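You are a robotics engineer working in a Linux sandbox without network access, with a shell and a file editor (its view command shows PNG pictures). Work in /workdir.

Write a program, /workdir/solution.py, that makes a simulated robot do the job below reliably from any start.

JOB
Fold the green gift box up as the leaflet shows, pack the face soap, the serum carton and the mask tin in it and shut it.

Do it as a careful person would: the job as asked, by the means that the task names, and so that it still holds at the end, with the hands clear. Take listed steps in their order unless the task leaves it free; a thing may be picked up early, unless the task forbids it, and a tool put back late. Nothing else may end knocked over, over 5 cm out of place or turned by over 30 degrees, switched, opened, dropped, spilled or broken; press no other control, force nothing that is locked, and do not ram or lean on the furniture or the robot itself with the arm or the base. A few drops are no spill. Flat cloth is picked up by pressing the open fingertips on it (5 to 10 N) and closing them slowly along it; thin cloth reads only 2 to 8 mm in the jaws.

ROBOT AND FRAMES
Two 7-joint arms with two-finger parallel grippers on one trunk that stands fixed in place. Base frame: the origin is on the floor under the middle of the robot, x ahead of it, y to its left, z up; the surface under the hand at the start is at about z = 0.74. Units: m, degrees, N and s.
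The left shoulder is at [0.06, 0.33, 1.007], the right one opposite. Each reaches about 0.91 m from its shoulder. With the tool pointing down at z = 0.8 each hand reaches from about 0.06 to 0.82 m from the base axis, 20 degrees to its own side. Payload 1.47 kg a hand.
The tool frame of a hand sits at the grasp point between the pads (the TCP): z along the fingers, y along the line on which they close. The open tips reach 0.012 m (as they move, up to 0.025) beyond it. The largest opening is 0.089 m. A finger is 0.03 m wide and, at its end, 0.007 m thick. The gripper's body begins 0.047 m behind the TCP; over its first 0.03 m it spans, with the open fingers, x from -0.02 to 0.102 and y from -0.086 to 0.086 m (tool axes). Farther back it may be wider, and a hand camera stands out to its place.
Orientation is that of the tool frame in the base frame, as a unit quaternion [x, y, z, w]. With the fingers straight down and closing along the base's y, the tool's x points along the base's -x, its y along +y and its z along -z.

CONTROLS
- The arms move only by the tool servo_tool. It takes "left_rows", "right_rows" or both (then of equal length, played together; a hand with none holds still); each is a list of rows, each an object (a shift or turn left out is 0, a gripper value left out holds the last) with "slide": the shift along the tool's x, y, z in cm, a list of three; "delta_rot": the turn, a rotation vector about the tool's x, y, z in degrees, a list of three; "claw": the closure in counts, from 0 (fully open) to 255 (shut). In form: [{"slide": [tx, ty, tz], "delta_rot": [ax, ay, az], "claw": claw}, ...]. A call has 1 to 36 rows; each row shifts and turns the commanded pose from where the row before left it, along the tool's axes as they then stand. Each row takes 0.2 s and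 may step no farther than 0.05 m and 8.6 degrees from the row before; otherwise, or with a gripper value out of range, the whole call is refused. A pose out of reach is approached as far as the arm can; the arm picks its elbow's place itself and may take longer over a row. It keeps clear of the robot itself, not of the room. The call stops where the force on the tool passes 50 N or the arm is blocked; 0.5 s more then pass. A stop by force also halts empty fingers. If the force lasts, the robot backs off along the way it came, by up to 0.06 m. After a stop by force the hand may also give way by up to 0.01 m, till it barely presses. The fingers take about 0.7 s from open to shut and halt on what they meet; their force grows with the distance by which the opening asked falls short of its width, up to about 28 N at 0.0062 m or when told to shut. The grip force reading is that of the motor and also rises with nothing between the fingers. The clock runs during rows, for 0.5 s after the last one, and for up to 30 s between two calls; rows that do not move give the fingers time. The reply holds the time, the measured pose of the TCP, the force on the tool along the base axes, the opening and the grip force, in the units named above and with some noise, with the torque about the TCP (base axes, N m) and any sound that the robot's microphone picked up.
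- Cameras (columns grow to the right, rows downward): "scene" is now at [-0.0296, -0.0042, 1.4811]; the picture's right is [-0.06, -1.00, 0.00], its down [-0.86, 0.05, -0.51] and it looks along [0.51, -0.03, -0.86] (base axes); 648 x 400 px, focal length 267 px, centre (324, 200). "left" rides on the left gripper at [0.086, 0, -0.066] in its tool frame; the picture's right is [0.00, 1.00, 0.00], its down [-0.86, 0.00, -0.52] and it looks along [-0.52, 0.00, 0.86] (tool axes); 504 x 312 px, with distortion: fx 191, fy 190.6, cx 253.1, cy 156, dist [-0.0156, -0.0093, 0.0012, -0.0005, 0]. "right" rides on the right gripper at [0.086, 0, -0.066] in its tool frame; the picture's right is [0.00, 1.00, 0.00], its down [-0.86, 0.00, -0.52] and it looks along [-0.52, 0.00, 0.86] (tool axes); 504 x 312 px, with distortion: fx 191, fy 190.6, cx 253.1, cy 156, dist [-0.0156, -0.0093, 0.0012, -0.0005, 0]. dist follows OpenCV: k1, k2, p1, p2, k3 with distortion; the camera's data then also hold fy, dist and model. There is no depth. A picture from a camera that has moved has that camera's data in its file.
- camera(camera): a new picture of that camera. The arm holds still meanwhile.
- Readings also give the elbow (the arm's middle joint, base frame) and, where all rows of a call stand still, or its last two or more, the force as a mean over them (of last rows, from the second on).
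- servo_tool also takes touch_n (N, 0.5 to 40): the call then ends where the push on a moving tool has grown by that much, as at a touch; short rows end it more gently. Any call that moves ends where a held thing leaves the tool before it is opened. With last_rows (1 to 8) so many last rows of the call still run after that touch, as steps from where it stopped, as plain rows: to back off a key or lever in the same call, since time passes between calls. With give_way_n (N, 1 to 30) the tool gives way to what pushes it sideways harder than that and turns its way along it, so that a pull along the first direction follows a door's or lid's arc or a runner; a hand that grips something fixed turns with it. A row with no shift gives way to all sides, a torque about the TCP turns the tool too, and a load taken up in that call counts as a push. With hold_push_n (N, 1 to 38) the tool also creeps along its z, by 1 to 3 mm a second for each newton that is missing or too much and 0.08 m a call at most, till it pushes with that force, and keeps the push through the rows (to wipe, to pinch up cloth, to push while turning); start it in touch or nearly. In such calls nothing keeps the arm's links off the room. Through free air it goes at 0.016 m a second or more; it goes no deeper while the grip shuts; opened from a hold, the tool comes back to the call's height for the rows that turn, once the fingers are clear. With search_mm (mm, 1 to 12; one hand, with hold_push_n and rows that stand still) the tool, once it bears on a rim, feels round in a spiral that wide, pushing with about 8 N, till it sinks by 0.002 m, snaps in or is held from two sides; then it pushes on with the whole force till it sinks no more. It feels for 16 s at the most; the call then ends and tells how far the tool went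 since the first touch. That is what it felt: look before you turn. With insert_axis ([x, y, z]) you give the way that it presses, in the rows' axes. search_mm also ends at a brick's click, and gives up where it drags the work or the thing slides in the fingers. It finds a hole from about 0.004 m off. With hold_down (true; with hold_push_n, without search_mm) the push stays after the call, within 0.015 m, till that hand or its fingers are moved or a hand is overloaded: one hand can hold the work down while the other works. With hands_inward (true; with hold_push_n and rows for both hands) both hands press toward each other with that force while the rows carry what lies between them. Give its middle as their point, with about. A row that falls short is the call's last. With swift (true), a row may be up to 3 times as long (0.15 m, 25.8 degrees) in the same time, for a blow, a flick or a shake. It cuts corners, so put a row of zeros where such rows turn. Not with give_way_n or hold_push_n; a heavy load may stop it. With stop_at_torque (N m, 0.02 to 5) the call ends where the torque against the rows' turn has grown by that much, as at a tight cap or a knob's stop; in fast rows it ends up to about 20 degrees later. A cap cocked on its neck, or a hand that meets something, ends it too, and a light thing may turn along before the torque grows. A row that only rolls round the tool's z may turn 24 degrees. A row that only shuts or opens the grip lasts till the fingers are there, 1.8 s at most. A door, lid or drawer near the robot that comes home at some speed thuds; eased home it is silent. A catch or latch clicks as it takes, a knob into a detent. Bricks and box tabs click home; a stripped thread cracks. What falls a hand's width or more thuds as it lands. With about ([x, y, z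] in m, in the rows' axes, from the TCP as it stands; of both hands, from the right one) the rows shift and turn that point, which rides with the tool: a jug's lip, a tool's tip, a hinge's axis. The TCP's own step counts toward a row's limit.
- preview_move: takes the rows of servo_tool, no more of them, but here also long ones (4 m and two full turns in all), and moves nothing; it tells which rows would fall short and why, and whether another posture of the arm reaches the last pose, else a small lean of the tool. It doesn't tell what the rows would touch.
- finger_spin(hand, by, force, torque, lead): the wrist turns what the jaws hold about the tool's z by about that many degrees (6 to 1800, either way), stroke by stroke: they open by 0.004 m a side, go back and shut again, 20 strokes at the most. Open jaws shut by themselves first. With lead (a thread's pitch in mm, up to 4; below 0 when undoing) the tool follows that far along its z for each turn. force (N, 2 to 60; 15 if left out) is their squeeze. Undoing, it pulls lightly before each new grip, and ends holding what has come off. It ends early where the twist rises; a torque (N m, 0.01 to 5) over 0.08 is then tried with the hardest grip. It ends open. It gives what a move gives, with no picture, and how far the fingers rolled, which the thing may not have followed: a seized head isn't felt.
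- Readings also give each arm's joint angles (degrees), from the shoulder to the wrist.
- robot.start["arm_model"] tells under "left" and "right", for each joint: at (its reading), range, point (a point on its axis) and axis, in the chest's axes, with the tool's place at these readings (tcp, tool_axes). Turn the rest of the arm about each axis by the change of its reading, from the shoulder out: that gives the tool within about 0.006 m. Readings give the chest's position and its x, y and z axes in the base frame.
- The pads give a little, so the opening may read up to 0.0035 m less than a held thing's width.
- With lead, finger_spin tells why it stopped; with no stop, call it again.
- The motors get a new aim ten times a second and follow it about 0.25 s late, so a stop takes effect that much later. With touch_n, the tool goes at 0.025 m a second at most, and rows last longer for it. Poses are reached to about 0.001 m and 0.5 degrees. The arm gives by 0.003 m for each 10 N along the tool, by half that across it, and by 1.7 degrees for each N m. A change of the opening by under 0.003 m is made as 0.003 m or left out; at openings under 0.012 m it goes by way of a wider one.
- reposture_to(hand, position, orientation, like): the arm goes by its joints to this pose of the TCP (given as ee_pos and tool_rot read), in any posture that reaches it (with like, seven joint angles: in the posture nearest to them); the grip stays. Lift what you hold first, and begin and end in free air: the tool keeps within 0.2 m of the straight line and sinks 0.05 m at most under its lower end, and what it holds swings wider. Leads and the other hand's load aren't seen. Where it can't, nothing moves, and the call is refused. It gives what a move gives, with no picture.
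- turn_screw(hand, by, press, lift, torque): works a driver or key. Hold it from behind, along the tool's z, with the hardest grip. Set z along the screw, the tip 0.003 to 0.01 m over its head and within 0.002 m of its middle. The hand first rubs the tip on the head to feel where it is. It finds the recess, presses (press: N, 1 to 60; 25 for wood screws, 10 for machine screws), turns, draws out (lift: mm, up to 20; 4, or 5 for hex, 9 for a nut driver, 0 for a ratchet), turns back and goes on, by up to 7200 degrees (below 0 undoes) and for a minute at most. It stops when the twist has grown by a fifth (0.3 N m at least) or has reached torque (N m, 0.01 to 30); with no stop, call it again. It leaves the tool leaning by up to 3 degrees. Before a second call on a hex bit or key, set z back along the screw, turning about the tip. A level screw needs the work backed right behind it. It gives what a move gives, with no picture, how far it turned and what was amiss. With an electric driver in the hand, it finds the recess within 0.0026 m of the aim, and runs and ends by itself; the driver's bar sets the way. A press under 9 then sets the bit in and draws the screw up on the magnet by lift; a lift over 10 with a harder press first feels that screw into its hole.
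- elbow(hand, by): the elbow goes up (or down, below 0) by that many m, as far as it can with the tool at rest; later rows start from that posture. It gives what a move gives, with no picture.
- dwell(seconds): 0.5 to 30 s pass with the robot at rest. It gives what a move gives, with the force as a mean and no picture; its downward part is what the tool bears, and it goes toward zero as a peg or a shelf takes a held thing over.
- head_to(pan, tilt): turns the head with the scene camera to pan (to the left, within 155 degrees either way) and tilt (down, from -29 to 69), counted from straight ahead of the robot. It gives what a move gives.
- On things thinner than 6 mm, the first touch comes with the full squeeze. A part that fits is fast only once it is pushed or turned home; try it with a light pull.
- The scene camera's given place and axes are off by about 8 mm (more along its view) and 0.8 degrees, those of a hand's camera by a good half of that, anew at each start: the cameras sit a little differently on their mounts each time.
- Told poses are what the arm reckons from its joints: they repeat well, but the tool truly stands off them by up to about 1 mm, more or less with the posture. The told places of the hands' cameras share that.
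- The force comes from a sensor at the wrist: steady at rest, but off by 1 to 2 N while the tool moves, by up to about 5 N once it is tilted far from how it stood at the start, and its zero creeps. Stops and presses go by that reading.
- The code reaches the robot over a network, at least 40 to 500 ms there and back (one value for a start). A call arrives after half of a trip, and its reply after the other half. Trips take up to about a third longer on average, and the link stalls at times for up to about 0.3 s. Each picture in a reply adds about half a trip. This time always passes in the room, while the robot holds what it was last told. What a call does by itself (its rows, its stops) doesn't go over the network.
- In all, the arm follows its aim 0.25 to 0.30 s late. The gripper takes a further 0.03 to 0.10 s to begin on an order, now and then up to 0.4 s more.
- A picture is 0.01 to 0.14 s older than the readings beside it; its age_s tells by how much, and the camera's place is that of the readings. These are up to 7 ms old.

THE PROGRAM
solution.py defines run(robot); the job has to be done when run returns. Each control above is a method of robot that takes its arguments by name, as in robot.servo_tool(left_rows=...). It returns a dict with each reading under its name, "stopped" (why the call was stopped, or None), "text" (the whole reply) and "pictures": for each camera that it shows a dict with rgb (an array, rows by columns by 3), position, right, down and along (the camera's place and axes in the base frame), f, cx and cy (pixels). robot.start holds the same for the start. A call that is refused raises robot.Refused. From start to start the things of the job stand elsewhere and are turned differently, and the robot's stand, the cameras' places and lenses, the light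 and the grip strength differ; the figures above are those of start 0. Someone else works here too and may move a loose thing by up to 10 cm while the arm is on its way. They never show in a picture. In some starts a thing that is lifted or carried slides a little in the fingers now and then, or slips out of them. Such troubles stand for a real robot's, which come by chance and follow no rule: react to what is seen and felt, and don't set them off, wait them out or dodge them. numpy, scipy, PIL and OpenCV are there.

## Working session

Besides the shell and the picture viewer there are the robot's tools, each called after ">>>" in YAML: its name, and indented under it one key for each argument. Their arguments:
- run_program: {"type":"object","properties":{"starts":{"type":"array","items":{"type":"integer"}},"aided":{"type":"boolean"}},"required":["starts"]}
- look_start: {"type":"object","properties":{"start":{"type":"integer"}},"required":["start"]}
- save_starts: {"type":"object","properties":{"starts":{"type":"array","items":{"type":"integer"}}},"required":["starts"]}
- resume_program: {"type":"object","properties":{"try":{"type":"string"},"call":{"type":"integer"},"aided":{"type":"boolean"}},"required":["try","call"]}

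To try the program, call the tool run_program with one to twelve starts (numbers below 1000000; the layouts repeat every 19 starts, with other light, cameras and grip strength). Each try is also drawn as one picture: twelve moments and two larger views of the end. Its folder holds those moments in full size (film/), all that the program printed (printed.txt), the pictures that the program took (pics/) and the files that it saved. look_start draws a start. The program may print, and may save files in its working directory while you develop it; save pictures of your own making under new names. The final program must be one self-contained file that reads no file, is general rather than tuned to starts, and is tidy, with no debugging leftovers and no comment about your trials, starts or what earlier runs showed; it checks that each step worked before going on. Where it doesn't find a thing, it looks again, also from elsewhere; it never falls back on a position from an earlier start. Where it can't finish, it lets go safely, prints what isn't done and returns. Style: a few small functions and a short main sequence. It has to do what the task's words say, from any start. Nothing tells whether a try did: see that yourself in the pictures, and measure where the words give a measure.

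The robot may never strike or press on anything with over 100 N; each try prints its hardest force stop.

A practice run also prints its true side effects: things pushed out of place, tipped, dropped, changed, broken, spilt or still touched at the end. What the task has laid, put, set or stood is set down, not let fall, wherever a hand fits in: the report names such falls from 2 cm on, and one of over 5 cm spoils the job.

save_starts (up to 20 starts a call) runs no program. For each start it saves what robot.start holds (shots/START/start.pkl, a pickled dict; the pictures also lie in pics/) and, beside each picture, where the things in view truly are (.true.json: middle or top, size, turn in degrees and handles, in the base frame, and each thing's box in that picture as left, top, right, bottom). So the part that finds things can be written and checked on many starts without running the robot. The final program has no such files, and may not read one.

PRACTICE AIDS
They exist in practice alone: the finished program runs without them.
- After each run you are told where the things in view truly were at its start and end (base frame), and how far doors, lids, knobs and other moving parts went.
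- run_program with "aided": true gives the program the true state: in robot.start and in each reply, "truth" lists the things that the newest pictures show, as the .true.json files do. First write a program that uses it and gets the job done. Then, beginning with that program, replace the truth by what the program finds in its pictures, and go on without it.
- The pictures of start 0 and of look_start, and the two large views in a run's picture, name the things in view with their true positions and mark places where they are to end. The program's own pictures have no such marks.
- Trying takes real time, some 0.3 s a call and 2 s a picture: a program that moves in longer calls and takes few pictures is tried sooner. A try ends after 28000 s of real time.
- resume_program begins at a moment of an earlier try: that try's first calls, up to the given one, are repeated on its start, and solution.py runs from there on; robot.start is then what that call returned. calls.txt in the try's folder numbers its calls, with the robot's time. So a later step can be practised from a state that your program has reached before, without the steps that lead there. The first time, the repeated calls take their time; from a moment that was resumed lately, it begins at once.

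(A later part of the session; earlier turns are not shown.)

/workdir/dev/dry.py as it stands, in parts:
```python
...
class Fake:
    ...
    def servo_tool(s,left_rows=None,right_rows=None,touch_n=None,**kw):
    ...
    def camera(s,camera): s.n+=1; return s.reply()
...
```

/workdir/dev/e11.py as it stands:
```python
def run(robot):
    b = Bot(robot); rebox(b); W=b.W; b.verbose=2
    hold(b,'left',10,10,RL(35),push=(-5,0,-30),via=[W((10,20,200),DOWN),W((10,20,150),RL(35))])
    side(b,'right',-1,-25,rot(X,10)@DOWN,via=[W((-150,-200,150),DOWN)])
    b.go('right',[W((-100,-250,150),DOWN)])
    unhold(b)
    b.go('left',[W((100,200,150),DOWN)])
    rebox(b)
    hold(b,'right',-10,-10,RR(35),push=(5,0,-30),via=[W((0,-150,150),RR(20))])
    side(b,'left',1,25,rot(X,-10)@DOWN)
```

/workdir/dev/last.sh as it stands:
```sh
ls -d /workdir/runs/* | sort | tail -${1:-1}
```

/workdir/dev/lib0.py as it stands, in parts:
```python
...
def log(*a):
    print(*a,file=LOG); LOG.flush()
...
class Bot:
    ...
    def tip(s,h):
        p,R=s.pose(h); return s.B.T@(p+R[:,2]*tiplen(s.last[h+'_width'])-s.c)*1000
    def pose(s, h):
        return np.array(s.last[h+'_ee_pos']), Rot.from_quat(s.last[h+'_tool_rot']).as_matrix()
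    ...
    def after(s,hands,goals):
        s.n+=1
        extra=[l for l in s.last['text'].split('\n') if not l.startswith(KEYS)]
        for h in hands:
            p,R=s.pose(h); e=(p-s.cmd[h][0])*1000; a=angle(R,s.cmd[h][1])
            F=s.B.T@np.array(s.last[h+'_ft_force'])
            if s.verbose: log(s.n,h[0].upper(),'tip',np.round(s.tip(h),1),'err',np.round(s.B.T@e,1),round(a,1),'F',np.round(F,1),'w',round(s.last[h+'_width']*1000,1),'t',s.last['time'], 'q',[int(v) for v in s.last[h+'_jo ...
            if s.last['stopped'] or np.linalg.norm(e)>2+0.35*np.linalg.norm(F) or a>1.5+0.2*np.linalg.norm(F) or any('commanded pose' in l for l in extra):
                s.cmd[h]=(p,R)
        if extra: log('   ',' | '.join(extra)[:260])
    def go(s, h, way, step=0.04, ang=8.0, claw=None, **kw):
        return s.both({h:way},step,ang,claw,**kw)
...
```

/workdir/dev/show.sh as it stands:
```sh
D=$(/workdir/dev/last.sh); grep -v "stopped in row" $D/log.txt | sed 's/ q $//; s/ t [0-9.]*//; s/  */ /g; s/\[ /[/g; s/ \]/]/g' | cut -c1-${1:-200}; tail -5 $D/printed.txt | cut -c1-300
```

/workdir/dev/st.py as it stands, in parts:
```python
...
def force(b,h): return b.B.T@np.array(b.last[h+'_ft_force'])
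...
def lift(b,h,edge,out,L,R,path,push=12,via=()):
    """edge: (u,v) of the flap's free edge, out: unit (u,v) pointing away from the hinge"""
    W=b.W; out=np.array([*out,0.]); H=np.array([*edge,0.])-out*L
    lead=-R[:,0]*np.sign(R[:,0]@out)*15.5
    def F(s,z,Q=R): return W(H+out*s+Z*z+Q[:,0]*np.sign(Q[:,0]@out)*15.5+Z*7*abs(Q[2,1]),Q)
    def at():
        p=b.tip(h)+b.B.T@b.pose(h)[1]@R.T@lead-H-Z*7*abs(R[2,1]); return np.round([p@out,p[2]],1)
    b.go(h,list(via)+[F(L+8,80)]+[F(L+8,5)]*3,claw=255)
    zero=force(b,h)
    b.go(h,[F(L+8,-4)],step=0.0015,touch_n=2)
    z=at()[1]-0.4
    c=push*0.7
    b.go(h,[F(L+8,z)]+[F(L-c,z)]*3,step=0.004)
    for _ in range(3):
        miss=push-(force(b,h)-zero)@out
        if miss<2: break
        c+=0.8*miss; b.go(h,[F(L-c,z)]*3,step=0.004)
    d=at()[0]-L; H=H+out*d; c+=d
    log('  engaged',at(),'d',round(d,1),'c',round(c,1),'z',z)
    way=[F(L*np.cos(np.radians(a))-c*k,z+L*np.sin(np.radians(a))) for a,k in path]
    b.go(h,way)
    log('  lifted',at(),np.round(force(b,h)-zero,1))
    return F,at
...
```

>>> run_program:
  starts: [0]
  aided: true

```text
start 0: the program ran to its end; ended at 67 s after 37 calls; force stops 0; side effects: giftbox is still touched; picture: runs/013_start0/film.png
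truly, at the start (base frame, m): green gift box middle [0.404, 0.169, 0.741], turned 0.0 degrees; face soap middle [0.313, -0.203, 0.754], turned -78.0 degrees; green gift box inside top [0.404, 0.171, 0.743], turned 0.0 degrees; serum carton middle [0.398, -0.194, 0.755], turned -89.0 degrees; mask tin middle [0.482, -0.184, 0.754], turned -84.0 degrees; gift box leaflet middle [0.73, 0.128, 0.873], turned -95.0 degrees; green gift box right side middle [0.526, 0.168, 0.741], turned to 0.0 degrees (shut 90.0, open 0.0); green gift box right back ear middle [0.527, 0.28, 0.741], turned to 0.0 degrees (shut 90.0, open 0.0); green gift box right front ear middle [0.525, 0.056, 0.741], turned to -0.0 degrees (shut 90.0, open 0.0); green gift box back wall middle [0.405, 0.281, 0.741], turned to -0.0 degrees (shut 90.0, open 0.0); white goods tray middle [0.398, -0.194, 0.745], turned -84.0 degrees; green gift box right lid wing middle [0.518, 0.391, 0.741], turned to 0.0 degrees (shut 90.0, open 0.0); green gift box front wall middle [0.403, 0.057, 0.741], turned to -0.0 degrees (shut 90.0, open 0.0); green gift box lid middle [0.406, 0.388, 0.741], turned to 0.0 degrees (shut 90.0, open 0.0); green gift box wall top middle [0.403, 0.028, 0.741], turned to -0.0 degrees (shut 90.0, open 0.0); towel middle [0.622, -0.438, 0.761], its own corners [[0.533, -0.406, 0.743], [0.656, -0.481, 0.743], [0.767, -0.458, 0.743], [0.54, -0.37, 0.743]], 26% lying open
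truly, at the end (base frame, m): green gift box middle [0.401, 0.171, 0.741], turned 6.0 degrees; face soap middle [0.313, -0.203, 0.754], turned -78.0 degrees; green gift box inside top [0.401, 0.172, 0.743], turned 6.0 degrees; serum carton middle [0.398, -0.194, 0.755], turned -89.0 degrees; mask tin middle [0.482, -0.184, 0.754], turned -84.0 degrees; green gift box front wall middle [0.412, 0.059, 0.742], turned to 0.0 degrees (shut 90.0, open 0.0); green gift box right side middle [0.522, 0.183, 0.742], turned to 0.7 degrees (shut 90.0, open 0.0); green gift box wall top middle [0.415, 0.03, 0.742], turned to -0.0 degrees (shut 90.0, open 0.0); green gift box back wall middle [0.39, 0.283, 0.741], turned to 0.0 degrees (shut 90.0, open 0.0); green gift box right front ear middle [0.533, 0.071, 0.742], turned to 0.0 degrees (shut 90.0, open 0.0); green gift box left side middle [0.279, 0.159, 0.742], turned to 0.5 degrees (shut 90.0, open 0.0); green gift box inner wall middle [0.417, 0.002, 0.742], turned to -0.0 degrees (shut 90.0, open 0.0); green gift box right back ear middle [0.511, 0.294, 0.742], turned to 0.1 degrees (shut 90.0, open 0.0); green gift box left front ear middle [0.29, 0.047, 0.742], turned to 0.0 degrees (shut 90.0, open 0.0); green gift box left back ear middle [0.268, 0.27, 0.742], turned to 0.1 degrees (shut 90.0, open 0.0); gift box leaflet middle [0.73, 0.128, 0.873], turned -95.0 degrees
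truly, parts that move: green gift box right side turns from 90 (shut) to 0 (open) degrees: 0 at the start, 0 to 0.7 on the way, 0.7 at the end; green gift box right back ear turns from 90 (shut) to 0 (open) degrees: 0 at the start, 0 to 0.1 on the way, 0.1 at the end; green gift box right front ear turns from 90 (shut) to 0 (open) degrees: -0 at the start, -0 to -0 on the way, 0 at the end; green gift box back wall turns from 90 (shut) to 0 (open) degrees: -0 at the start, -0 to 0.1 on the way, 0 at the end; green gift box right lid wing turns from 90 (shut) to 0 (open) degrees: 0 at the start, 0 to 0 on the way, 0 at the end; green gift box front wall turns from 90 (shut) to 0 (open) degrees: -0 at the start, -0 to -0 on the way, 0 at the end; green gift box lid turns from 90 (shut) to 0 (open) degrees: 0 at the start, -0.1 to 0 on the way, -0 at the end; green gift box wall top turns from 90 (shut) to 0 (open) degrees: -0 at the start, -0 to -0 on the way, -0 at the end
```

```bash
cd /workdir/dev; sh show.sh
```

```text
1 CAM scene ([0.404, 0.169, 0.741], 0.0, 0) {}
2 L tip [9.7 10.1 17.2] err [-0.3 0.1 0.3] 0.1 F [-0.1 -0.2 -0.3] w 60.0 q [104, -40, -107, 152, -11, 18, -85]
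3 L tip [10.8 11.9 10.9] err [1. -2.5 8.8] 0.7 F [-3.2 -3.8 26.9] w 62.1 q [106, -41, -109, 151, -12, 18, -85]
4 L tip [9.2 12. 11.1] err [4.6 -1. 9.6] 0.5 F [1.7 -3.5 24.5] w 62.1 q [105, -41, -109, 152, -12, 16, -85]
5 L tip [8.9 12. 10.9] err [6.3 -0.2 10.9] 0.7 F [1.5 -1.5 31.1] w 62.7 q [105, -41, -109, 152, -12, 16, -85]
6 R tip [-170.5 -25.6 9.] err [0.2 -0.6 0.2] 0.1 F [0.4 -0.1 -0.1] w 0.0 q [109, 31, -45, 122, 55, 43, -153]
7 R tip [-170.9 -25.7 3.2] err [-0.2 -0.7 3.4] 0.1 F [0. -0.1 0.7] w 0.0 q [108, 31, -44, 122, 56, 42, -154]
8 R tip [-157. -24.5 3.3] err [-2.5 0.6 0.4] 0.4 F [-4. -0.7 3.5] w 0.0 q [105, 32, -43, 120, 55, 44, -155]
9 R tip [-151.1 -23.9 3.3] err [-2.7 1.1 0.4] 0.4 F [-4.2 -0.8 3.4] w 0.0 q [104, 33, -43, 119, 55, 44, -155]
10 R tip [-145. -24.1 3.3] err [-2.5 0.9 0.4] 0.4 F [-3.9 -0.9 3.3] w 0.0 q [103, 33, -43, 118, 55, 44, -156]
11 R tip [-139.5 -24.2 3.3] err [-3.2 0.9 0.4] 0.4 F [-4.8 -0.9 4.2] w 0.0 q [102, 33, -43, 118, 55, 45, -156]
 engaged [51. -0.7] d -23.2 c 3.4 z -1.0
12 R tip [-128. -24.8 32.7] err [0.2 0.2 -0.1] 0.2 F [0.4 0. -0.1] w 0.0 q [104, 31, -46, 117, 51, 48, -154]
 lifted [39.4 28.8] [-0. 0.1 0.]
13 CAM scene ([0.427, 0.173, 0.741], 3.0, 0) {}
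14 R tip [-59.4 -25.1 27.5] err [0.3 -0. -0.7] 0.3 F [0.3 -0.1 -0.2] w 0.0 q [102, 35, -48, 114, 49, 41, -156]
[-29.4 26.3]
15 CAM scene ([0.427, 0.173, 0.741], 3.0, 0) {}
16 R tip [-108.5 -25.4 111.4] err [0.2 -0.3 0.2] 0.3 F [0.2 0.3 -0.4] w 0.0 q [120, 23, -61, 119, 35, 45, -142]
17 CAM scene ([0.427, 0.173, 0.741], 3.0, 0) {}
18 R tip [-100.2 -250. 149.9] err [-0.2 -0.2 -0.1] 0.5 F [0.3 -0. -0.1] w 0.0 q [162, 25, -124, 140, 25, 57, -162]
19 L tip [-7.5 8.4 110.2] err [5.3 -0.3 10.2] 0.8 F [0.1 -0.4 -0.7] w 59.7 q [81, -40, -79, 153, -8, 30, -75]
20 L tip [100.8 200.2 153.8] err [0.8 0.4 -0.] 0.7 F [-0.1 0.1 -0.1] w 59.7 q [92, -42, -85, 121, -45, 70, -149]
21 CAM scene ([0.427, 0.173, 0.741], 3.0, 0) {}
22 R tip [-9.9 -10.3 16.4] err [0.1 -0.2 -0.5] 0.1 F [0.4 0.1 -1.] w 60.0 q [175, -53, -128, 116, -43, 10, -24]
23 R tip [-9.9 -11.5 11.7] err [0.1 2.8 9.7] 0.5 F [-0.6 -0.8 13.6] w 61.5 q [174, -54, -128, 116, -47, 9, -22]
24 R tip [-9.3 -11.6 11.5] err [-2. 3.1 6.3] 0.5 F [-4.7 -0.8 23.3] w 62.1 q [174, -55, -127, 116, -47, 10, -23]
25 R tip [-9.2 -11.6 11.5] err [-1.9 4.5 8.8] 0.8 F [-4.4 1.5 26.6] w 62.1 q [173, -55, -127, 116, -47, 9, -23]
26 L tip [170.4 24. 9.3] err [-0.4 -1. 0.5] 0.2 F [0.3 0.1 0.3] w 0.0 q [129, -53, -115, 117, -66, 40, -126]
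27 L tip [169.7 23.8 2.7] err [-1. -1.2 2.9] 0.2 F [-0.4 -0.1 0.4] w 0.0 q [129, -54, -115, 117, -66, 40, -125]
28 L tip [157.1 25.7 2.7] err [2.6 0.7 0.4] 0.3 F [3.9 0.6 1.3] w 0.0 q [127, -52, -115, 120, -68, 39, -124]
29 L tip [150.5 26.3 2.9] err [2.7 1.3 0.6] 0.3 F [3.7 0.2 1.8] w 0.0 q [127, -52, -115, 121, -68, 38, -123]
30 L tip [143.4 25.7 2.9] err [2.5 0.7 0.6] 0.3 F [3.4 0.3 1.6] w 0.0 q [126, -51, -114, 123, -68, 38, -122]
31 L tip [136.1 26.2 2.9] err [2.3 1.2 0.6] 0.3 F [3.8 0.6 1.6] w 0.0 q [125, -50, -114, 124, -69, 37, -121]
 engaged [51. -1.1] d -26.6 c 2.5 z -1.6
32 L tip [125.5 25.3 32.] err [0.2 0.3 -0.2] 0.2 F [0. 0.2 -0.2] w 0.0 q [120, -48, -108, 127, -65, 39, -123]
 lifted [40.3 28.1] [-0.3 0.1 -0.5]
33 CAM scene ([0.401, 0.171, 0.741], 6.0, 0) {'rs': 0.7}
34 L tip [56.8 25.4 28.2] err [0.3 0.6 -0.] 0.5 F [0.1 -0.1 -0.2] w 0.0 q [114, -48, -102, 133, -55, 45, -126]
[-28.6 26.9]
35 CAM scene ([0.401, 0.171, 0.741], 6.0, 0) {'rs': 0.7}
36 L tip [105.6 25.6 111.4] err [0.1 0.8 0.2] 0.5 F [-0.2 0.3 -0.2] w 0.0 q [115, -47, -94, 121, -46, 58, -133]
37 CAM scene ([0.401, 0.171, 0.741], 6.0, 0) {'rs': 0.7}
```

```bash
cd /workdir/dev; python3 - <<'EOF'
s=open('st.py').read()
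s=s.replace("""    b.go(h,[F(L+8,-4)],step=0.0015,touch_n=2)
    z=at()[1]-0.4
""","""    z=0.0
    for _ in range(4):
        z-=1.5; b.go(h,[F(L+8,z)]*3)
        up=(force(b,h)-zero)[2]
        if up>1: break
    z+=(up-2.5)*0.3
""")
open('st.py','w').write(s)
s=open('lib0.py').read()
s=s.replace("""        if extra: log(""","""        if s.last['stopped']: s.cmd={h:s.pose(h) for h in s.cmd}
        for h in s.cmd:
            F=s.B.T@np.array(s.last[h+'_ft_force'])
            if h not in hands and s.verbose==3 and np.linalg.norm(F)>4: log('      other',np.round(s.tip(h),1),np.round(F,1))
        if extra: log(""")
open('lib0.py','w').write(s)
EOF
sed -i 's/verbose=2/verbose=3/' e11.py; cat lib0.py st.py e11.py > ../solution.py
```

```text
(no output)
```

>>> run_program:
  starts: [0]
  aided: true

```text
start 0: the program ran to its end; ended at 59 s after 32 calls; force stops 0; side effects: giftbox is still touched; picture: runs/014_start0/film.png
truly, at the start (base frame, m): green gift box middle [0.404, 0.169, 0.741], turned 0.0 degrees; face soap middle [0.313, -0.203, 0.754], turned -78.0 degrees; green gift box inside top [0.404, 0.171, 0.743], turned 0.0 degrees; serum carton middle [0.398, -0.194, 0.755], turned -89.0 degrees; mask tin middle [0.482, -0.184, 0.754], turned -84.0 degrees; gift box leaflet middle [0.73, 0.128, 0.873], turned -95.0 degrees; green gift box right side middle [0.526, 0.168, 0.741], turned to 0.0 degrees (shut 90.0, open 0.0); green gift box right back ear middle [0.527, 0.28, 0.741], turned to 0.0 degrees (shut 90.0, open 0.0); green gift box right front ear middle [0.525, 0.056, 0.741], turned to -0.0 degrees (shut 90.0, open 0.0); green gift box back wall middle [0.405, 0.281, 0.741], turned to -0.0 degrees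 (shut 90.0, open 0.0); white goods tray middle [0.398, -0.194, 0.745], turned -84.0 degrees; green gift box right lid wing middle [0.518, 0.391, 0.741], turned to 0.0 degrees (shut 90.0, open 0.0); green gift box front wall middle [0.403, 0.057, 0.741], turned to -0.0 degrees (shut 90.0, open 0.0); green gift box lid middle [0.406, 0.388, 0.741], turned to 0.0 degrees (shut 90.0, open 0.0); green gift box wall top middle [0.403, 0.028, 0.741], turned to -0.0 degrees (shut 90.0, open 0.0); towel middle [0.622, -0.438, 0.761], its own corners [[0.533, -0.406, 0.743], [0.656, -0.481, 0.743], [0.767, -0.458, 0.743], [0.54, -0.37, 0.743]], 26% lying open
truly, at the end (base frame, m): green gift box middle [0.404, 0.172, 0.741], turned 1.0 degrees; green gift box inside top [0.404, 0.174, 0.743], turned 1.0 degrees; serum carton middle [0.398, -0.194, 0.755], turned -89.0 degrees; mask tin middle [0.482, -0.184, 0.754], turned -84.0 degrees; green gift box front wall middle [0.407, 0.06, 0.742], turned to 0.1 degrees (shut 90.0, open 0.0); green gift box right side middle [0.508, 0.174, 0.766], turned to 72.7 degrees (shut 90.0, open 0.0); green gift box left side middle [0.282, 0.169, 0.742], turned to 0.1 degrees (shut 90.0, open 0.0); green gift box wall top middle [0.407, 0.031, 0.742], turned to -0.0 degrees (shut 90.0, open 0.0); green gift box back wall middle [0.401, 0.284, 0.742], turned to 0.1 degrees (shut 90.0, open 0.0); green gift box right back ear middle [0.506, 0.286, 0.766], turned to -0.7 degrees (shut 90.0, open 0.0); green gift box right front ear middle [0.511, 0.062, 0.766], turned to -0.7 degrees (shut 90.0, open 0.0); green gift box left front ear middle [0.285, 0.056, 0.742], turned to 0.0 degrees (shut 90.0, open 0.0); green gift box inner wall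 middle [0.408, 0.002, 0.742], turned to -0.0 degrees (shut 90.0, open 0.0); green gift box left back ear middle [0.279, 0.281, 0.742], turned to 0.3 degrees (shut 90.0, open 0.0); gift box leaflet middle [0.73, 0.128, 0.873], turned -95.0 degrees; green gift box right lid wing middle [0.51, 0.397, 0.742], turned to 0.0 degrees (shut 90.0, open 0.0)
truly, parts that move: green gift box right side turns from 90 (shut) to 0 (open) degrees: 0 at the start, 0 to 137.7 on the way, 72.7 at the end; green gift box right back ear turns from 90 (shut) to 0 (open) degrees: 0 at the start, -6 to 0.2 on the way, -0.7 at the end; green gift box right front ear turns from 90 (shut) to 0 (open) degrees: -0 at the start, -6.1 to -0 on the way, -0.7 at the end; green gift box back wall turns from 90 (shut) to 0 (open) degrees: -0 at the start, -0 to 0.1 on the way, 0.1 at the end; green gift box right lid wing turns from 90 (shut) to 0 (open) degrees: 0 at the start, 0 to 0 on the way, 0 at the end; green gift box front wall turns from 90 (shut) to 0 (open) degrees: -0 at the start, -0 to 0.3 on the way, 0.1 at the end; green gift box lid turns from 90 (shut) to 0 (open) degrees: 0 at the start, -0.1 to 0 on the way, -0 at the end; green gift box wall top turns from 90 (shut) to 0 (open) degrees: -0 at the start, -0 to -0 on the way, -0 at the end
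```

```bash
cd /workdir/dev; sh show.sh
```

```text
1 CAM scene ([0.404, 0.169, 0.741], 0.0, 0) {}
2 L tip [9.6 9.9 16.9] err [-0.4 -0.1 0.] 0.1 F [0. -0.3 -0.4] w 60.0
3 L tip [10.6 11.9 10.9] err [0.8 -2.5 8.8] 0.7 F [-3.4 -3.7 27.] w 62.1
4 L tip [9.3 11.7 11.2] err [4.9 -1.3 9.5] 0.6 F [2.2 -3.3 24.4] w 62.4
5 L tip [8.7 11.7 10.8] err [1.2 0.5 1.3] 0.6 F [1.4 -1.7 30.9] w 63.2
6 R tip [-171.1 -25.3 8.9] err [-0.3 -0.3 0.1] 0.2 F [0.3 -0.1 -0.3] w 0.0
 other [8.5 11.6 10.7] [1. -1.6 30.9]
7 R tip [-171.1 -25.1 3.2] err [-0.3 -0.1 0.9] 0.2 F [0.5 0.1 0.8] w 0.0
 other [8.5 11.6 10.8] [1. -1.4 30.6]
8 R tip [-162.3 -25.6 3.3] err [-7.5 -0.4 1.3] 1.2 F [-11.3 -4.6 7.8] w 0.0
 other [8.5 11.6 10.8] [1.4 -1.6 29.8]
 engaged [51. -0.9] d -0.5 c 7.9 z -1.92
9 R tip [-141.7 -25.3 31.8] err [6.5 -0.6 -0.1] 1.1 F [0.4 -0.2 -0.2] w 0.0
 other [10.2 12.6 10.3] [3.1 -0.6 29.1]
 lifted [30.4 28.1] [0.1 -0.1 0.1]
10 CAM scene ([0.409, 0.17, 0.741], 0.0, 0) {}
11 R tip [-81.9 -25.1 28.3] err [0.5 0. 0.1] 0.3 F [0.2 0. -0.3] w 0.0
 other [10.2 12.6 10.3] [2.5 -0.4 29.4]
[-29.6 27.1]
12 CAM scene ([0.409, 0.17, 0.741], 0.0, 0) {}
13 R tip [-131.8 -24.5 111.2] err [-0.4 0.6 -0.] 0.3 F [0.1 -0.1 -0.4] w 0.0
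 other [10.1 12.6 10.3] [2.7 -0.3 29.1]
14 CAM scene ([0.408, 0.17, 0.741], 0.0, 0) {}
15 R tip [-100.6 -249.1 151.1] err [-0.6 0.9 1.1] 0.4 F [0.1 0.2 -0.1] w 0.0
 other [6.1 11.5 10.3] [2.3 -0.4 29.1]
16 L tip [2.2 12.9 65.6] err [-3.8 1.3 -34.3] 0.7 F [0.3 -0.1 -0.8] w 60.0
17 L tip [100.8 200.4 154.6] err [0.8 0.3 0.7] 0.3 F [-0.6 0.1 -0.2] w 60.0
18 CAM scene ([0.407, 0.171, 0.741], 0.0, 0) {}
19 R tip [-10.1 -10.4 16.3] err [-0.1 -0.3 -0.6] 0.3 F [0.4 0.2 -1.] w 60.4
20 R tip [-8.8 -11.6 11.4] err [1.3 2.7 9.2] 0.7 F [-3.5 -0.2 15.4] w 62.1
21 R tip [-8.6 -11.6 11.4] err [-0.5 2.5 5.7] 0.7 F [-4.9 1.1 23.7] w 62.4
22 R tip [-8.4 -11.7 11.3] err [-0.1 2.9 7.6] 0.7 F [-5.9 0.2 27.1] w 62.7
23 L tip [170.4 24. 9.4] err [-0.3 -1.1 0.6] 0.3 F [-0.1 -0.3 0.2] w 0.0
 other [-8.4 -11.6 11.2] [-6.2 0. 27.3]
24 L tip [170.3 24.9 2.8] err [-0.4 -0.2 0.5] 0.3 F [0. -0.4 0.3] w 0.0
 other [-8.4 -11.6 11.3] [-6.1 0.1 27.2]
25 L tip [170.3 24.9 2.7] err [-0.4 -0.2 1.9] 0.3 F [-0.3 0.4 3.3] w 0.0
 other [-8.6 -11.8 11.4] [-5.9 0.1 27.3]
26 L tip [161.7 25.7 4.3] err [6.8 0.6 3.2] 1.2 F [13.7 -1.2 0.5] w 0.0
 other [-9. -11.4 11.2] [-6.5 -0.4 27.6]
 engaged [51. 0.1] d -1.0 c 7.4 z -2.8200000000000003
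27 L tip [149.5 28.2 31.7] err [1.3 3.1 0.7] 0.1 F [12.4 4.2 2.9] w 0.0
 other [-10.7 -11.1 11.3] [-8.8 -0.4 28.6]
 lifted [38.8 27.9] [12.5 4.5 2.7]
28 CAM scene ([0.404, 0.172, 0.741], 1.0, 0) {'rs': 34.8}
29 L tip [78.6 25. 29.2] err [-3.1 -0.1 1.] 0.7 F [7. -0.8 2.7] w 0.0
 other [-10.4 -11.3 11.2] [-7.9 0.4 28.4]
[-32.4 28.1]
30 CAM scene ([0.404, 0.172, 0.741], 1.0, 0) {'rs': 137.7, 'rbe': -6.0, 'rfe': -6.1}
31 L tip [125.6 25. 109.5] err [-4.9 -0.2 -1.7] 1.3 F [0.2 0.3 -0.1] w 0.0
 other [-10.5 -11.3 11.3] [-7.4 0.3 27.9]
32 CAM scene ([0.404, 0.172, 0.741], 1.0, 0) {'rs': 72.7, 'rbe': -0.7, 'rfe': -0.7}
```

```bash
cd /workdir/dev; grep -h "^    [a-zA-Z]" ../runs/*/log.txt | grep -v "^ *other" | sed 's/[0-9.]\+/N/g' | sort | uniq -c | sort -rn | cut -c1-330 | head -12; grep -A1 "^16 " ../runs/014_start0/log.txt; sed -n 14,18p ../runs/014_start0/calls.txt | cut -c1-300
```

```text
     25     stopped in row N (right hand): the force on the tool changed by as much as was asked; the commanded pose now lies on the row's line, as far along as the tool got
      4     stopped in row N (left hand): the force on the tool changed by as much as was asked; the commanded pose now lies on the row's line, as far along as the tool got
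      1     stopped in row N (right hand): the force on the tool passed its limit at N N (the readings are from after the stop) (hand on the other arm); the commanded pose is now the measured one
      1     stopped in row N (right hand): the force on the tool changed by as much as was asked (hand on the other arm); the commanded pose now lies on the row's line, as far along as the tool got
      1     stopped in row N (left hand): the held thing left the tool; the commanded pose is now the measured one
      1     stopped in row N (left hand): the force on the tool passed its limit at N N (the readings are from after the stop) (hand on the other arm); the commanded pose is now the measured one
      1     right hand out of reach, approached as far as the arm can: row N (row N: the arm would meet the other arm; short by N m and N degrees)
16 L tip [ 2.2 12.9 65.6] err [ -3.8   1.3 -34.3] 0.7 F [ 0.3 -0.1 -0.8] w 60.0 t 30.1 q 
    stopped in row 5 (left hand): the held thing left the tool; the commanded pose is now the measured one
14 26.5 s camera
15 28.5 s servo_tool
16 30.1 s servo_tool
17 33.2 s servo_tool
18 33.4 s camera
```

```bash
cd /workdir/dev; cat > lib1.py <<'EOF'
import numpy as np
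from scipy.spatial.transform import Rotation as Rot
np.set_printoptions(suppress=True)
DOWN = np.diag([-1.,1,-1])
X,Y,Z = np.eye(3)
HANDS=('left','right')
def rot(axis, deg): return Rot.from_rotvec(np.asarray(axis,float)/np.linalg.norm(axis)*np.radians(deg)).as_matrix()
def cs(a): return np.cos(np.radians(a)),np.sin(np.radians(a))
def V(*a): return np.array(a,float)
LOG=open('log.txt','w')
def log(*a): print(*[np.round(x,1) if isinstance(x,(np.ndarray,float)) else x for x in a],file=LOG); LOG.flush()
KEYS=('time','left_','right_','chest','head','left joints','right joints','stops so far')
def tiplen(w): return np.interp(w,[0,7.1,19.6,44.4,67,88.7],[24.5,25,25.4,23.6,19.3,12.3])
def RL(lean=0,roll=0,yaw=0): return rot(Z,yaw)@rot(Y,roll)@rot(X,-lean)@rot(Z,90)@DOWN
def RR(lean=0,roll=0,yaw=0): return rot(Z,yaw)@rot(Y,roll)@rot(X,lean)@rot(Z,-90)@DOWN
class Bot:
    """waypoints are (tip mm, R, opening mm) in the box frame"""
    def __init__(s, robot):
        s.r=robot; s.last=robot.start; s.n=0; s.T={}; s.note(robot.start)
        s.c=np.zeros(3); s.B=np.eye(3); s.verbose=1
        s.cmd={h:s.measured(h) for h in HANDS}; s.w={h:s.width(h) for h in HANDS}
    def note(s,r):
        for t in r.get('truth',[]) or []: s.T[t['name'].replace('green gift box ','')]=t
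    def frame(s,x,y,yaw): s.c=V(x*1000,y*1000,740); s.B=rot(Z,yaw)
    def measured(s,h): return V(*s.last[h+'_ee_pos'])*1000, Rot.from_quat(s.last[h+'_tool_rot']).as_matrix()
    def width(s,h): return s.last[h+'_width']*1000
    def force(s,h): return s.B.T@V(*s.last[h+'_ft_force'])
    def local(s,p,R,w): return s.B.T@(p+R[:,2]*tiplen(w)-s.c), s.B.T@R, w
    def at(s,h): return s.local(*s.measured(h),s.width(h))
    def aim(s,h): return s.local(*s.cmd[h],s.w[h])
    def tip(s,h): return s.at(h)[0]
    def steps(s,h,way,step,ang):
        t,R,w=s.aim(h); out=[]
        for t1,R1,w1 in way:
            t1=V(*t1); rv=Rot.from_matrix(R.T@R1).as_rotvec()
            n=int(np.ceil(max(1,np.linalg.norm(t1-t)/step,np.degrees(np.linalg.norm(rv))/ang)-1e-6))
            for k in np.arange(1,n+1)/n:
                Q=s.B@R@Rot.from_rotvec(rv*k).as_matrix()
                out.append((s.c+s.B@(t+(t1-t)*k)-Q[:,2]*tiplen(w+(w1-w)*k),Q,w1))
            t,R,w=t1,R1,w1
        return out
    def go(s,h,way,**kw): return s.both({h:way},**kw)
    def both(s,ways,step=35,ang=8,**kw):
        todo={h:s.steps(h,w,step,ang) for h,w in ways.items()}
        n=max(map(len,todo.values()))
        for h in todo: todo[h]+=todo[h][-1:]*(n-len(todo[h]))
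        i=0
        while i<n:
            rows={}
            for h in todo:
                p,R=s.cmd[h]; rows[h+'_rows']=[]
                for q,Q,w in todo[h][i:i+36]:
                    d=R.T@(q-p); d*=min(1,49.5/max(np.linalg.norm(d),1e-9))
                    rv=Rot.from_matrix(R.T@Q).as_rotvec(degrees=True); rv*=min(1,8.55/max(np.linalg.norm(rv),1e-9))
                    row={'slide':(d/10).tolist(),'delta_rot':rv.tolist()}
                    if abs(w-s.w[h])>0.5: row['claw']=int(np.clip(round(255*(1-w/88.7)),0,255)); s.w[h]=w
                    rows[h+'_rows'].append(row); p=p+R@d; R=R@Rot.from_rotvec(rv,degrees=True).as_matrix()
                s.cmd[h]=(p,R)
            s.last=s.r.servo_tool(**rows,**kw)
            extra=s.after(list(todo))
            if 'held thing left' in extra:
                i+=int(extra.split('stopped in row ')[1].split()[0])-1
                for h in todo: s.w[h]=s.width(h)+(1 if abs(s.width(h)-s.w[h])>3 else s.w[h]-s.width(h))
                continue
            if s.last['stopped'] or 'out of reach' in extra: return False
            i+=36
        return True
    def after(s,hands):
        s.n+=1
        extra=' | '.join(l for l in s.last['text'].split('\n') if not l.startswith(KEYS))
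        for h in HANDS:
            F=s.force(h); e=s.B.T@(s.measured(h)[0]-s.cmd[h][0])
            if s.verbose and (h in hands or (s.verbose>1 and np.linalg.norm(F)>4)):
                log(s.n if h in hands else '   ',h[0].upper(),s.tip(h),'e',e,'F',F,'w',s.width(h),[int(v) for v in s.last[h+'_joint angles']] if s.verbose>2 else '')
            if s.last['stopped'] or (h+' hand out of reach') in extra: s.cmd[h]=s.measured(h)
        if extra: log('   ',s.n,extra[:200])
        return extra
    def nudge(s,h,d,n=3,**kw):
        t,R,w=s.aim(h); return s.go(h,[(t+d,R,w)]*n,**kw)
    def cam(s, c):
        r=s.r.camera(camera=c); s.n+=1; s.note(r)
        tr={t['name'].replace('green gift box ',''):t for t in r.get('truth',[]) or []}
        g=tr.get('green gift box')
        if tr and s.verbose>=0: log(s.n,'CAM',c,(g['centre'],g['yaw'],g['tilt']) if g else '', ' '.join(f"{''.join(w[0] for w in k.split()) if ' ' in k else k}={t['now']:.0f}" for k,t in tr.items() if 'now' in t and abs(t['now'])>0.5))
        return r['pictures'][c]
EOF
cat > st1.py <<'EOF'
def give(R,F): return R@(V(0.68,0.68,0.3)*(R.T@V(*F)))
def rebox(b,cam='scene'):
    b.T.pop('green gift box',None)
    b.cam(cam); T=b.T
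    if 'green gift box' in T:
        g=T['green gift box']
        ax=[np.array(T[n]['axis'])*s for n,s in (('back wall',1),('front wall',-1),('lid',1)) if n in T]
        yaw=np.degrees(np.arctan2(*np.mean(ax,0)[1::-1])) if ax else g['yaw']
        b.frame(*g['centre'][:2],np.clip(yaw,g['yaw']-.5,g['yaw']+.5))
def hold(b,h,u,v,R,w=60,push=(0,0,-30),via=()):
    low=3+15.5*abs(R[2,0])+(w/2+5)*abs(R[2,1])
    b.go(h,list(via)+[((u,v,100),R,w)]+[((u,v,low+5),R,w)]*3)
    zero=b.force(h)
    b.go(h,[(V(u,v,low)+give(R,(0,0,push[2]*0.8)),R,w)]*3,step=6)
    b.held=(h,low,zero)
    lean_on(b,push)
def lean_on(b,push):
    h,low,zero=b.held
    for _ in range(2):
        miss=V(*push)+b.force(h)-zero
        if np.abs(miss).max()<2.5: break
        b.nudge(h,give(b.aim(h)[1],miss))
def unhold(b,z=100,then=()):
    h,low,zero=b.held
    (u,v,_),_,_=b.at(h); _,R,w=b.aim(h)
    b.go(h,[((u,v,low),R,w),((u,v,low+4),R,w),((u,v,z),R,w)]+list(then))
def lift(b,h,edge,out,L,R,path,push=13,via=()):
    """edge: (u,v) of the flap's free edge, out: unit (u,v) pointing away from the hinge"""
    out=V(*out,0); H=V(*edge,0)-out*L
    def corner(Q): return Q[:,0]*np.sign(Q[:,0]@out)*15.5+Z*5*abs(Q[2,1])
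    def F(s,z,Q=R): return H+out*s+Z*z+corner(Q),Q,0
    def at():
        t,Q,_=b.at(h); p=t-corner(Q)-H; return V(p@out,p[2])
    b.go(h,list(via)+[F(L+8,80)]+[F(L+8,5)]*3)
    zero=b.force(h); z=0.0
    for _ in range(4):
        z-=1.5; b.go(h,[F(L+8,z)]*3)
        up=(b.force(h)-zero)[2]
        if up>1: break
    z+=(up-2.5)*0.3
    c=push*0.7
    b.go(h,[F(L+8,z)]+[F(L-c,z)]*3,step=4)
    for _ in range(3):
        miss=push-(b.force(h)-zero)@out
        if miss<2: break
        c+=0.8*miss; b.go(h,[F(L-c,z)]*3,step=4)
    d=at()[0]-L; H=H+out*d; c+=d
    log('  engaged',at(),'d',d,'c',c,'z',z)
    b.go(h,[F(L*cs(a)[0]-c*k,z+L*cs(a)[1]) for a,k in path])
    log('  lifted',at(),b.force(h)-zero)
    return F,at
ARC=[(4,1),(8,1.05),(13,1.1),(18,1.05),(24,1),(30,0.9),(36,0.7)]
def side(b,h,s,v,via=()):
    F,at=lift(b,h,(147.5*s,v),(s,0),51,rot(Y,-4*s)@DOWN,ARC,via=via)
    Q=rot(Y,20*s)@rot(X,-10*np.sign(v))@DOWN
    Qm=rot(Y,8*s)@rot(X,-5*np.sign(v))@DOWN
    b.go(h,[F(20,35,Qm),F(0,37,Q),F(-15,34,Q),F(-27,27,Q)],step=8); log(at())
    b.cam('scene')
    b.go(h,[F(-10,45,Q),F(20,70,Q),F(20,110,Q)],step=20)
    rebox(b)
def ear(b,h,su,sv,R,top=140,via=()):
    ca,sa=cs(73)
    up=V(su*ca,0,sa); inn=V(-su*sa,0,ca); d0=V(0,sv,0)
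    H=V(su*96.5,sv*83.2,1.5)+up*27
    def P(t,r=42,gap=0,z=26):
        c,s=cs(t); d=d0*c+inn*s; n=d0*s-inn*c
        p=H+d*r+n*1.5; m=n*[1,1,0]/np.linalg.norm(n[:2])
        p+=m*(gap+15.5*abs(m@R[:,0])+7*abs(m@R[:,1])); p[2]=z
        return p,R,0
    b.go(h,list(via)+[P(0,gap=16,z=100),P(0,gap=16)])
    b.go(h,[P(t) for t in range(0,top+1,14)],step=15)
    b.cam('scene')
    b.go(h,[P(t) for t in range(top,70,-15)]+[P(70,z=100)],step=25)
    rebox(b)
EOF
cat > e12.py <<'EOF'
def run(robot):
    b = Bot(robot); rebox(b); b.verbose=2
    hold(b,'left',10,10,RL(35),push=(-5,0,-30),via=[((10,20,200),DOWN,60),((10,20,150),RL(35),60)])
    side(b,'right',-1,-25,via=[((-150,-200,150),DOWN,0)])
    b.go('right',[((-100,-250,150),DOWN,0)])
    unhold(b,then=[((100,200,150),DOWN,0)])
    rebox(b)
    hold(b,'right',-15,-10,RR(35),push=(5,0,-30),via=[((0,-150,150),RR(20),60)])
    side(b,'left',1,25)
    b.verbose=1
    ear(b,'left',1,1,RL(10),via=[((120,130,120),RL(10),0)])
    ear(b,'left',-1,1,RL(10),via=[((0,160,120),RL(10),0)])
EOF
cat > mk.sh <<'EOF'
cd /workdir/dev; cat lib1.py st1.py $1.py > ../solution.py; shift; [ -n "$1" ] && python3 dry.py /workdir/solution.py "$@"
EOF
cat > show.sh <<'EOF'
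D=$(/workdir/dev/last.sh); sed 's/  */ /g; s/\[ /[/g; s/ \]/]/g; s/\. / /g; s/\.\]/]/g' $D/log.txt | cut -c1-${1:-200}; tail -5 $D/printed.txt | cut -c1-300
EOF
sh mk.sh e12 0 11 17
```

```text
0 llink-1-table 6 @5; llink1-table 6 @5; r-reach -9 @23; rlink-1-table 6 @26; rlink1-table 6 @26; Lcam-Rcam 0 @34,35,36,37
11 llink-1-table 6 @5; llink1-table 6 @5; relbow-pole 19 @11,12,13; rlink-1-table 6 @26; rlink1-table 6 @26; Lcam-Rcam 0 @34,35,36,37; l-reach -29 @46,47
17 llink-1-table 6 @5; llink1-table 6 @5; rlink-1-table 6 @26; rlink1-table 6 @26; lfing-leaflet 6 @27,28,29,30,31,32; Lcam-Rcam 0 @34,35,36,37
```

```bash
cd /workdir/dev; sed -i 's/rot(X,-10\*np.sign(v))/rot(X,-25*np.sign(v))/; s/rot(X,-5\*np.sign(v))/rot(X,-12*np.sign(v))/' st1.py; sed -i 's/RL(10)/RL(0)/g' e12.py; sh mk.sh e12 0 11 17
```

```text
0 llink-1-table 6 @5; llink1-table 6 @5; r-reach -9 @23; rlink-1-table 6 @26; rlink1-table 6 @26; Lcam-Rcam 0 @34,35,36,37
11 llink-1-table 6 @5; llink1-table 6 @5; relbow-pole 19 @11,12,13; rlink-1-table 6 @26; rlink1-table 6 @26; Lcam-Rcam 0 @34,35,36,37; l-reach -12 @46
17 llink-1-table 6 @5; llink1-table 6 @5; rlink-1-table 6 @26; rlink1-table 6 @26; lfing-leaflet 6 @27,28,29,30,31,32; Lcam-Rcam 0 @34,35,36,37
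```

```bash
cd /workdir/dev; python3 - <<'EOF'
s=open('st1.py').read()
s="DRY=globals().get('DRY',False)\n"+s
s=s.replace("if np.abs(miss).max()<2.5: break","if DRY or np.abs(miss).max()<2.5: break").replace("if up>1: break","if DRY or up>1: break").replace("if miss<2: break","if DRY or miss<2: break").replace("d=at()[0]-L;","d=0 if DRY else at()[0]-L;")
s=s.replace("give(R,(0,0,push[2]*0.8))","give(R,(0,0,push[2]*0.8*(not DRY)))")
open('st1.py','w').write(s)
EOF
sh mk.sh e12 0 11 17
```

```text
0 Lcam-Rbody 0 @26,28,31,33; Lcam-Rcam 13 @31,33; Lbody-Rcam 0 @31,33
11 r-reach -4 @15; Lcam-Rbody 0 @26,28,31,33; l-reach -12 @30; Lcam-Rcam 13 @31,33; Lbody-Rcam 0 @31,33
17 lfing-leaflet 5 @17,18,19; Lcam-Rbody 0 @26,28,31,33; Lcam-Rcam 13 @31,33; Lbody-Rcam 0 @31,33
```

>>> run_program:
  starts: [0]
  aided: true

```text
start 0: the program ran to its end; ended at 83 s after 39 calls; force stops 0; side effects: giftbox is still touched; picture: runs/015_start0/film.png
truly, at the start (base frame, m): green gift box middle [0.404, 0.169, 0.741], turned 0.0 degrees; face soap middle [0.313, -0.203, 0.754], turned -78.0 degrees; green gift box inside top [0.404, 0.171, 0.743], turned 0.0 degrees; serum carton middle [0.398, -0.194, 0.755], turned -89.0 degrees; mask tin middle [0.482, -0.184, 0.754], turned -84.0 degrees; gift box leaflet middle [0.73, 0.128, 0.873], turned -95.0 degrees; green gift box right side middle [0.526, 0.168, 0.741], turned to 0.0 degrees (shut 90.0, open 0.0); green gift box right back ear middle [0.527, 0.28, 0.741], turned to 0.0 degrees (shut 90.0, open 0.0); green gift box right front ear middle [0.525, 0.056, 0.741], turned to -0.0 degrees (shut 90.0, open 0.0); green gift box back wall middle [0.405, 0.281, 0.741], turned to -0.0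 degrees (shut 90.0, open 0.0); white goods tray middle [0.398, -0.194, 0.745], turned -84.0 degrees; green gift box right lid wing middle [0.518, 0.391, 0.741], turned to 0.0 degrees (shut 90.0, open 0.0); green gift box front wall middle [0.403, 0.057, 0.741], turned to -0.0 degrees (shut 90.0, open 0.0); green gift box lid middle [0.406, 0.388, 0.741], turned to 0.0 degrees (shut 90.0, open 0.0); green gift box wall top middle [0.403, 0.028, 0.741], turned to -0.0 degrees (shut 90.0, open 0.0); towel middle [0.622, -0.438, 0.761], its own corners [[0.533, -0.406, 0.743], [0.656, -0.481, 0.743], [0.767, -0.458, 0.743], [0.54, -0.37, 0.743]], 26% lying open
truly, at the end (base frame, m): green gift box middle [0.404, 0.17, 0.741], turned 0.0 degrees; green gift box inside top [0.404, 0.171, 0.743], turned 0.0 degrees; serum carton middle [0.398, -0.194, 0.755], turned -89.0 degrees; mask tin middle [0.482, -0.184, 0.754], turned -84.0 degrees; green gift box front wall middle [0.404, 0.057, 0.741], turned to 0.0 degrees (shut 90.0, open 0.0); green gift box left side middle [0.282, 0.169, 0.743], turned to 2.6 degrees (shut 90.0, open 0.0); green gift box wall top middle [0.404, 0.028, 0.742], turned to -0.0 degrees (shut 90.0, open 0.0); green gift box right side middle [0.511, 0.17, 0.765], turned to 65.5 degrees (shut 90.0, open 0.0); green gift box left back ear middle [0.282, 0.281, 0.743], turned to 0.1 degrees (shut 90.0, open 0.0); green gift box back wall middle [0.404, 0.282, 0.742], turned to 0.1 degrees (shut 90.0, open 0.0); green gift box left front ear middle [0.282, 0.057, 0.743], turned to -0.0 degrees (shut 90.0, open 0.0); green gift box right front ear middle [0.511, 0.057, 0.765], turned to -0.0 degrees (shut 90.0, open 0.0); green gift box inner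 wall middle [0.404, 0.0, 0.742], turned to -0.0 degrees (shut 90.0, open 0.0); green gift box right back ear middle [0.486, 0.261, 0.776], turned to 72.9 degrees (shut 90.0, open 0.0); green gift box left lid wing middle [0.292, 0.392, 0.742], turned to 0.0 degrees (shut 90.0, open 0.0); green gift box lid middle [0.404, 0.389, 0.742], turned to -0.1 degrees (shut 90.0, open 0.0)
truly, parts that move: green gift box right side turns from 90 (shut) to 0 (open) degrees: 0 at the start, 0 to 133.6 on the way, 65.5 at the end; green gift box right back ear turns from 90 (shut) to 0 (open) degrees: 0 at the start, -0.1 to 140.5 on the way, 72.9 at the end; green gift box right front ear turns from 90 (shut) to 0 (open) degrees: -0 at the start, -0 to -0 on the way, -0 at the end; green gift box back wall turns from 90 (shut) to 0 (open) degrees: -0 at the start, -0 to 0.1 on the way, 0.1 at the end; green gift box right lid wing turns from 90 (shut) to 0 (open) degrees: 0 at the start, 0 to 0 on the way, -0 at the end; green gift box front wall turns from 90 (shut) to 0 (open) degrees: -0 at the start, -0 to -0 on the way, 0 at the end; green gift box lid turns from 90 (shut) to 0 (open) degrees: 0 at the start, -0.1 to 0 on the way, -0.1 at the end; green gift box wall top turns from 90 (shut) to 0 (open) degrees: -0 at the start, -0 to -0 on the way, -0 at the end
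```

```bash
cd /workdir/dev; sh show.sh
```

```text
1 CAM scene ([0.404, 0.169, 0.741], 0.0, 0) 
2 L [9.9 10.1 17.2] e [0 0.1 0.3] F [-0.1 -0.2 -0.5] w 60.0 
3 L [11.5 12.5 11] e [1.6 -1.9 8.9] F [-3.2 -1.8 26.9] w 62.1 
4 L [9.9 12.5 11.1] e [5.2 -1.5 9.7] F [2.6 -3.8 26.8] w 62.4 
5 L [9.3 12.2 10.7] e [6 -0.5 9.9] F [2.9 -1.5 27.2] w 62.7 
 L [9.2 12.2 10.7] e [5.9 -0.4 9.9] F [2.7 -1.3 27.5] w 62.4 
6 R [-170.9 -25.4 5.7] e [-0 -0.5 -0.4] F [0.1 0.2 0.1] w 0.0 
 L [9.2 12.2 10.7] e [5.9 -0.4 9.9] F [2.5 -1.2 27.3] w 62.4 
7 R [-171.4 -25.4 1] e [-0.5 -0.5 1.4] F [-0.5 -0.8 2.7] w 0.0 
 L [9.2 12.2 10.7] e [5.9 -0.4 9.9] F [2.6 -1.2 26.7] w 62.4 
8 R [-162.2 -24.9 1.1] e [-8.1 0.2 1.4] F [-11 -3.1 6.7] w 0.0 
 engaged [51 -0.2] d -0.7 c 8.4 z -1.5
 L [9.3 12.2 10.7] e [6 -0.4 9.9] F [2.8 -1.5 27.5] w 62.4 
9 R [-146.3 -25.6 30.1] e [0.3 -0.7 0.5] F [0.4 0.1 0] w 0.0 
 lifted [35.1 29] [0.3 -0.1 -0.1]
 L [9.2 12.2 10.7] e [5.9 -0.4 9.9] F [2.2 -1.6 27.3] w 62.4 
10 R [-83.7 -24.9 23.9] e [-0.3 0.1 0.3] F [-0 0.3 -1.2] w 0.0 
[-26.7 27.2]
11 CAM scene ([0.404, 0.169, 0.741], 0.0, 0) ls=2
 L [9.2 12.2 10.7] e [5.9 -0.4 9.9] F [1.9 -1.3 27.5] w 62.4 
12 R [-130.3 -25.4 106] e [0.2 -0.4 -0.6] F [-0.5 0.6 -1.1] w 0.0 
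13 CAM scene ([0.404, 0.169, 0.741], 0.0, 0) ls=2
 L [9.1 12.2 10.7] e [5.8 -0.4 9.9] F [1.6 -0.8 27.8] w 62.4 
14 R [-99.2 -250.1 149.7] e [0.7 -0.3 -0.3] F [0.2 -0.1 -0.3] w 0.0 
15 L [9.1 13 52.3] e [-90.8 -175.2 -105.2] F [0.1 0 -0.4] w 59.7 
 15 stopped in row 4 (left hand): the held thing left the tool; the commanded pose is now the measured one
16 L [100.1 199.8 150.5] e [0.1 -0.1 0.5] F [-0.6 -0 0.2] w 0.0 
17 CAM scene ([0.404, 0.169, 0.741], 0.0, 0) 
18 R [-16 -10.2 17.9] e [-1 -0.2 1] F [0.4 0.3 -1.1] w 60.0 
19 R [-13.8 -12.1 11.6] e [1.1 2.1 9.5] F [0.1 0.8 11.2] w 61.2 
20 R [-12.4 -12.1 11.2] e [-0.3 4.8 16.4] F [-4.7 0.2 23.9] w 61.5 
21 R [-12.2 -12.1 11.2] e [-0 5.9 18.5] F [-5.4 -0.3 26.8] w 62.1 
22 L [170.9 24.3 7] e [-0.1 -0.6 0.9] F [0.2 0.3 0.4] w 0.0 
 R [-12 -12.2 11.2] e [0.2 5.8 18.5] F [-5.3 -0.4 26.7] w 62.1 
23 L [171 24.2 0.9] e [0 -0.7 1.3] F [-1.2 0.3 2.3] w 0.0 
 R [-12 -12.2 11.2] e [0.2 5.8 18.5] F [-5.2 -0.3 26.6] w 62.1 
24 L [161.6 26 1.8] e [7.3 1.2 2.4] F [14 -1 0] w 0.0 
 R [-12.6 -11.8 11.1] e [-0.3 6.1 18.5] F [-5.6 0.7 26.9] w 61.5 
 engaged [51 0.4] d -1.3 c 7.8 z -1.7
25 L [151.9 26.1 30.8] e [5.1 1.2 1.4] F [10.3 0.6 1.6] w 0.0 
 R [-12.7 -11.8 11.1] e [-0.4 6.1 18.5] F [-5.5 0.7 26.7] w 61.5 
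 lifted [41.2 29.5] [10.1 0.3 1.2]
26 L [85.4 25.4 24.4] e [2.5 0.5 0.8] F [4.6 0.2 0.9] w 0.0 
 R [-12.6 -11.9 11.1] e [-0.3 6 18.5] F [-5.6 0.4 26.9] w 61.5 
[-24.4 27.7]
27 CAM scene ([0.403, 0.17, 0.741], 0.0, 0) rs=134 ls=3
28 L [130.3 25.3 106] e [0.5 0.4 -0.6] F [0.1 0 -0.5] w 0.0 
 R [-12.6 -11.9 11.1] e [-0.3 6 18.5] F [-5.2 0.6 26.2] w 61.5 
29 CAM scene ([0.403, 0.169, 0.741], 0.0, 0) rs=68 ls=3
30 L [130 125.4 25.8] e [1.2 0.2 -0.2] F [-0.1 0.1 -0.3] w 0.0 
31 L [66 61.8 26.1] e [0.3 -0.4 0.1] F [-0.3 0.2 0.1] w 0.0 
32 CAM scene ([0.403, 0.169, 0.741], 0.0, 0) rbe=140 rs=67 ls=3
33 L [73.7 115.8 100.2] e [0.9 0.9 0.2] F [0 0 -0.3] w 0.0 
34 CAM scene ([0.403, 0.169, 0.741], 0.0, 0) rbe=73 ls=3 rs=66
35 L [-128.7 125.3 25.8] e [0.1 0.1 -0.2] F [0.1 -0.1 -0.1] w 0.0 
36 L [-64.7 62.8 26.5] e [1 0.6 0.5] F [0.1 0.5 0.1] w 0.0 
37 CAM scene ([0.404, 0.17, 0.741], 0.0, 0) ls=3 rs=66 rbe=73
38 L [-71.5 115 99.6] e [1.1 -0 -0.4] F [0.1 0 -0.2] w 0.0 
39 CAM scene ([0.404, 0.17, 0.741], 0.0, 0) ls=3 rs=66 rbe=73
```

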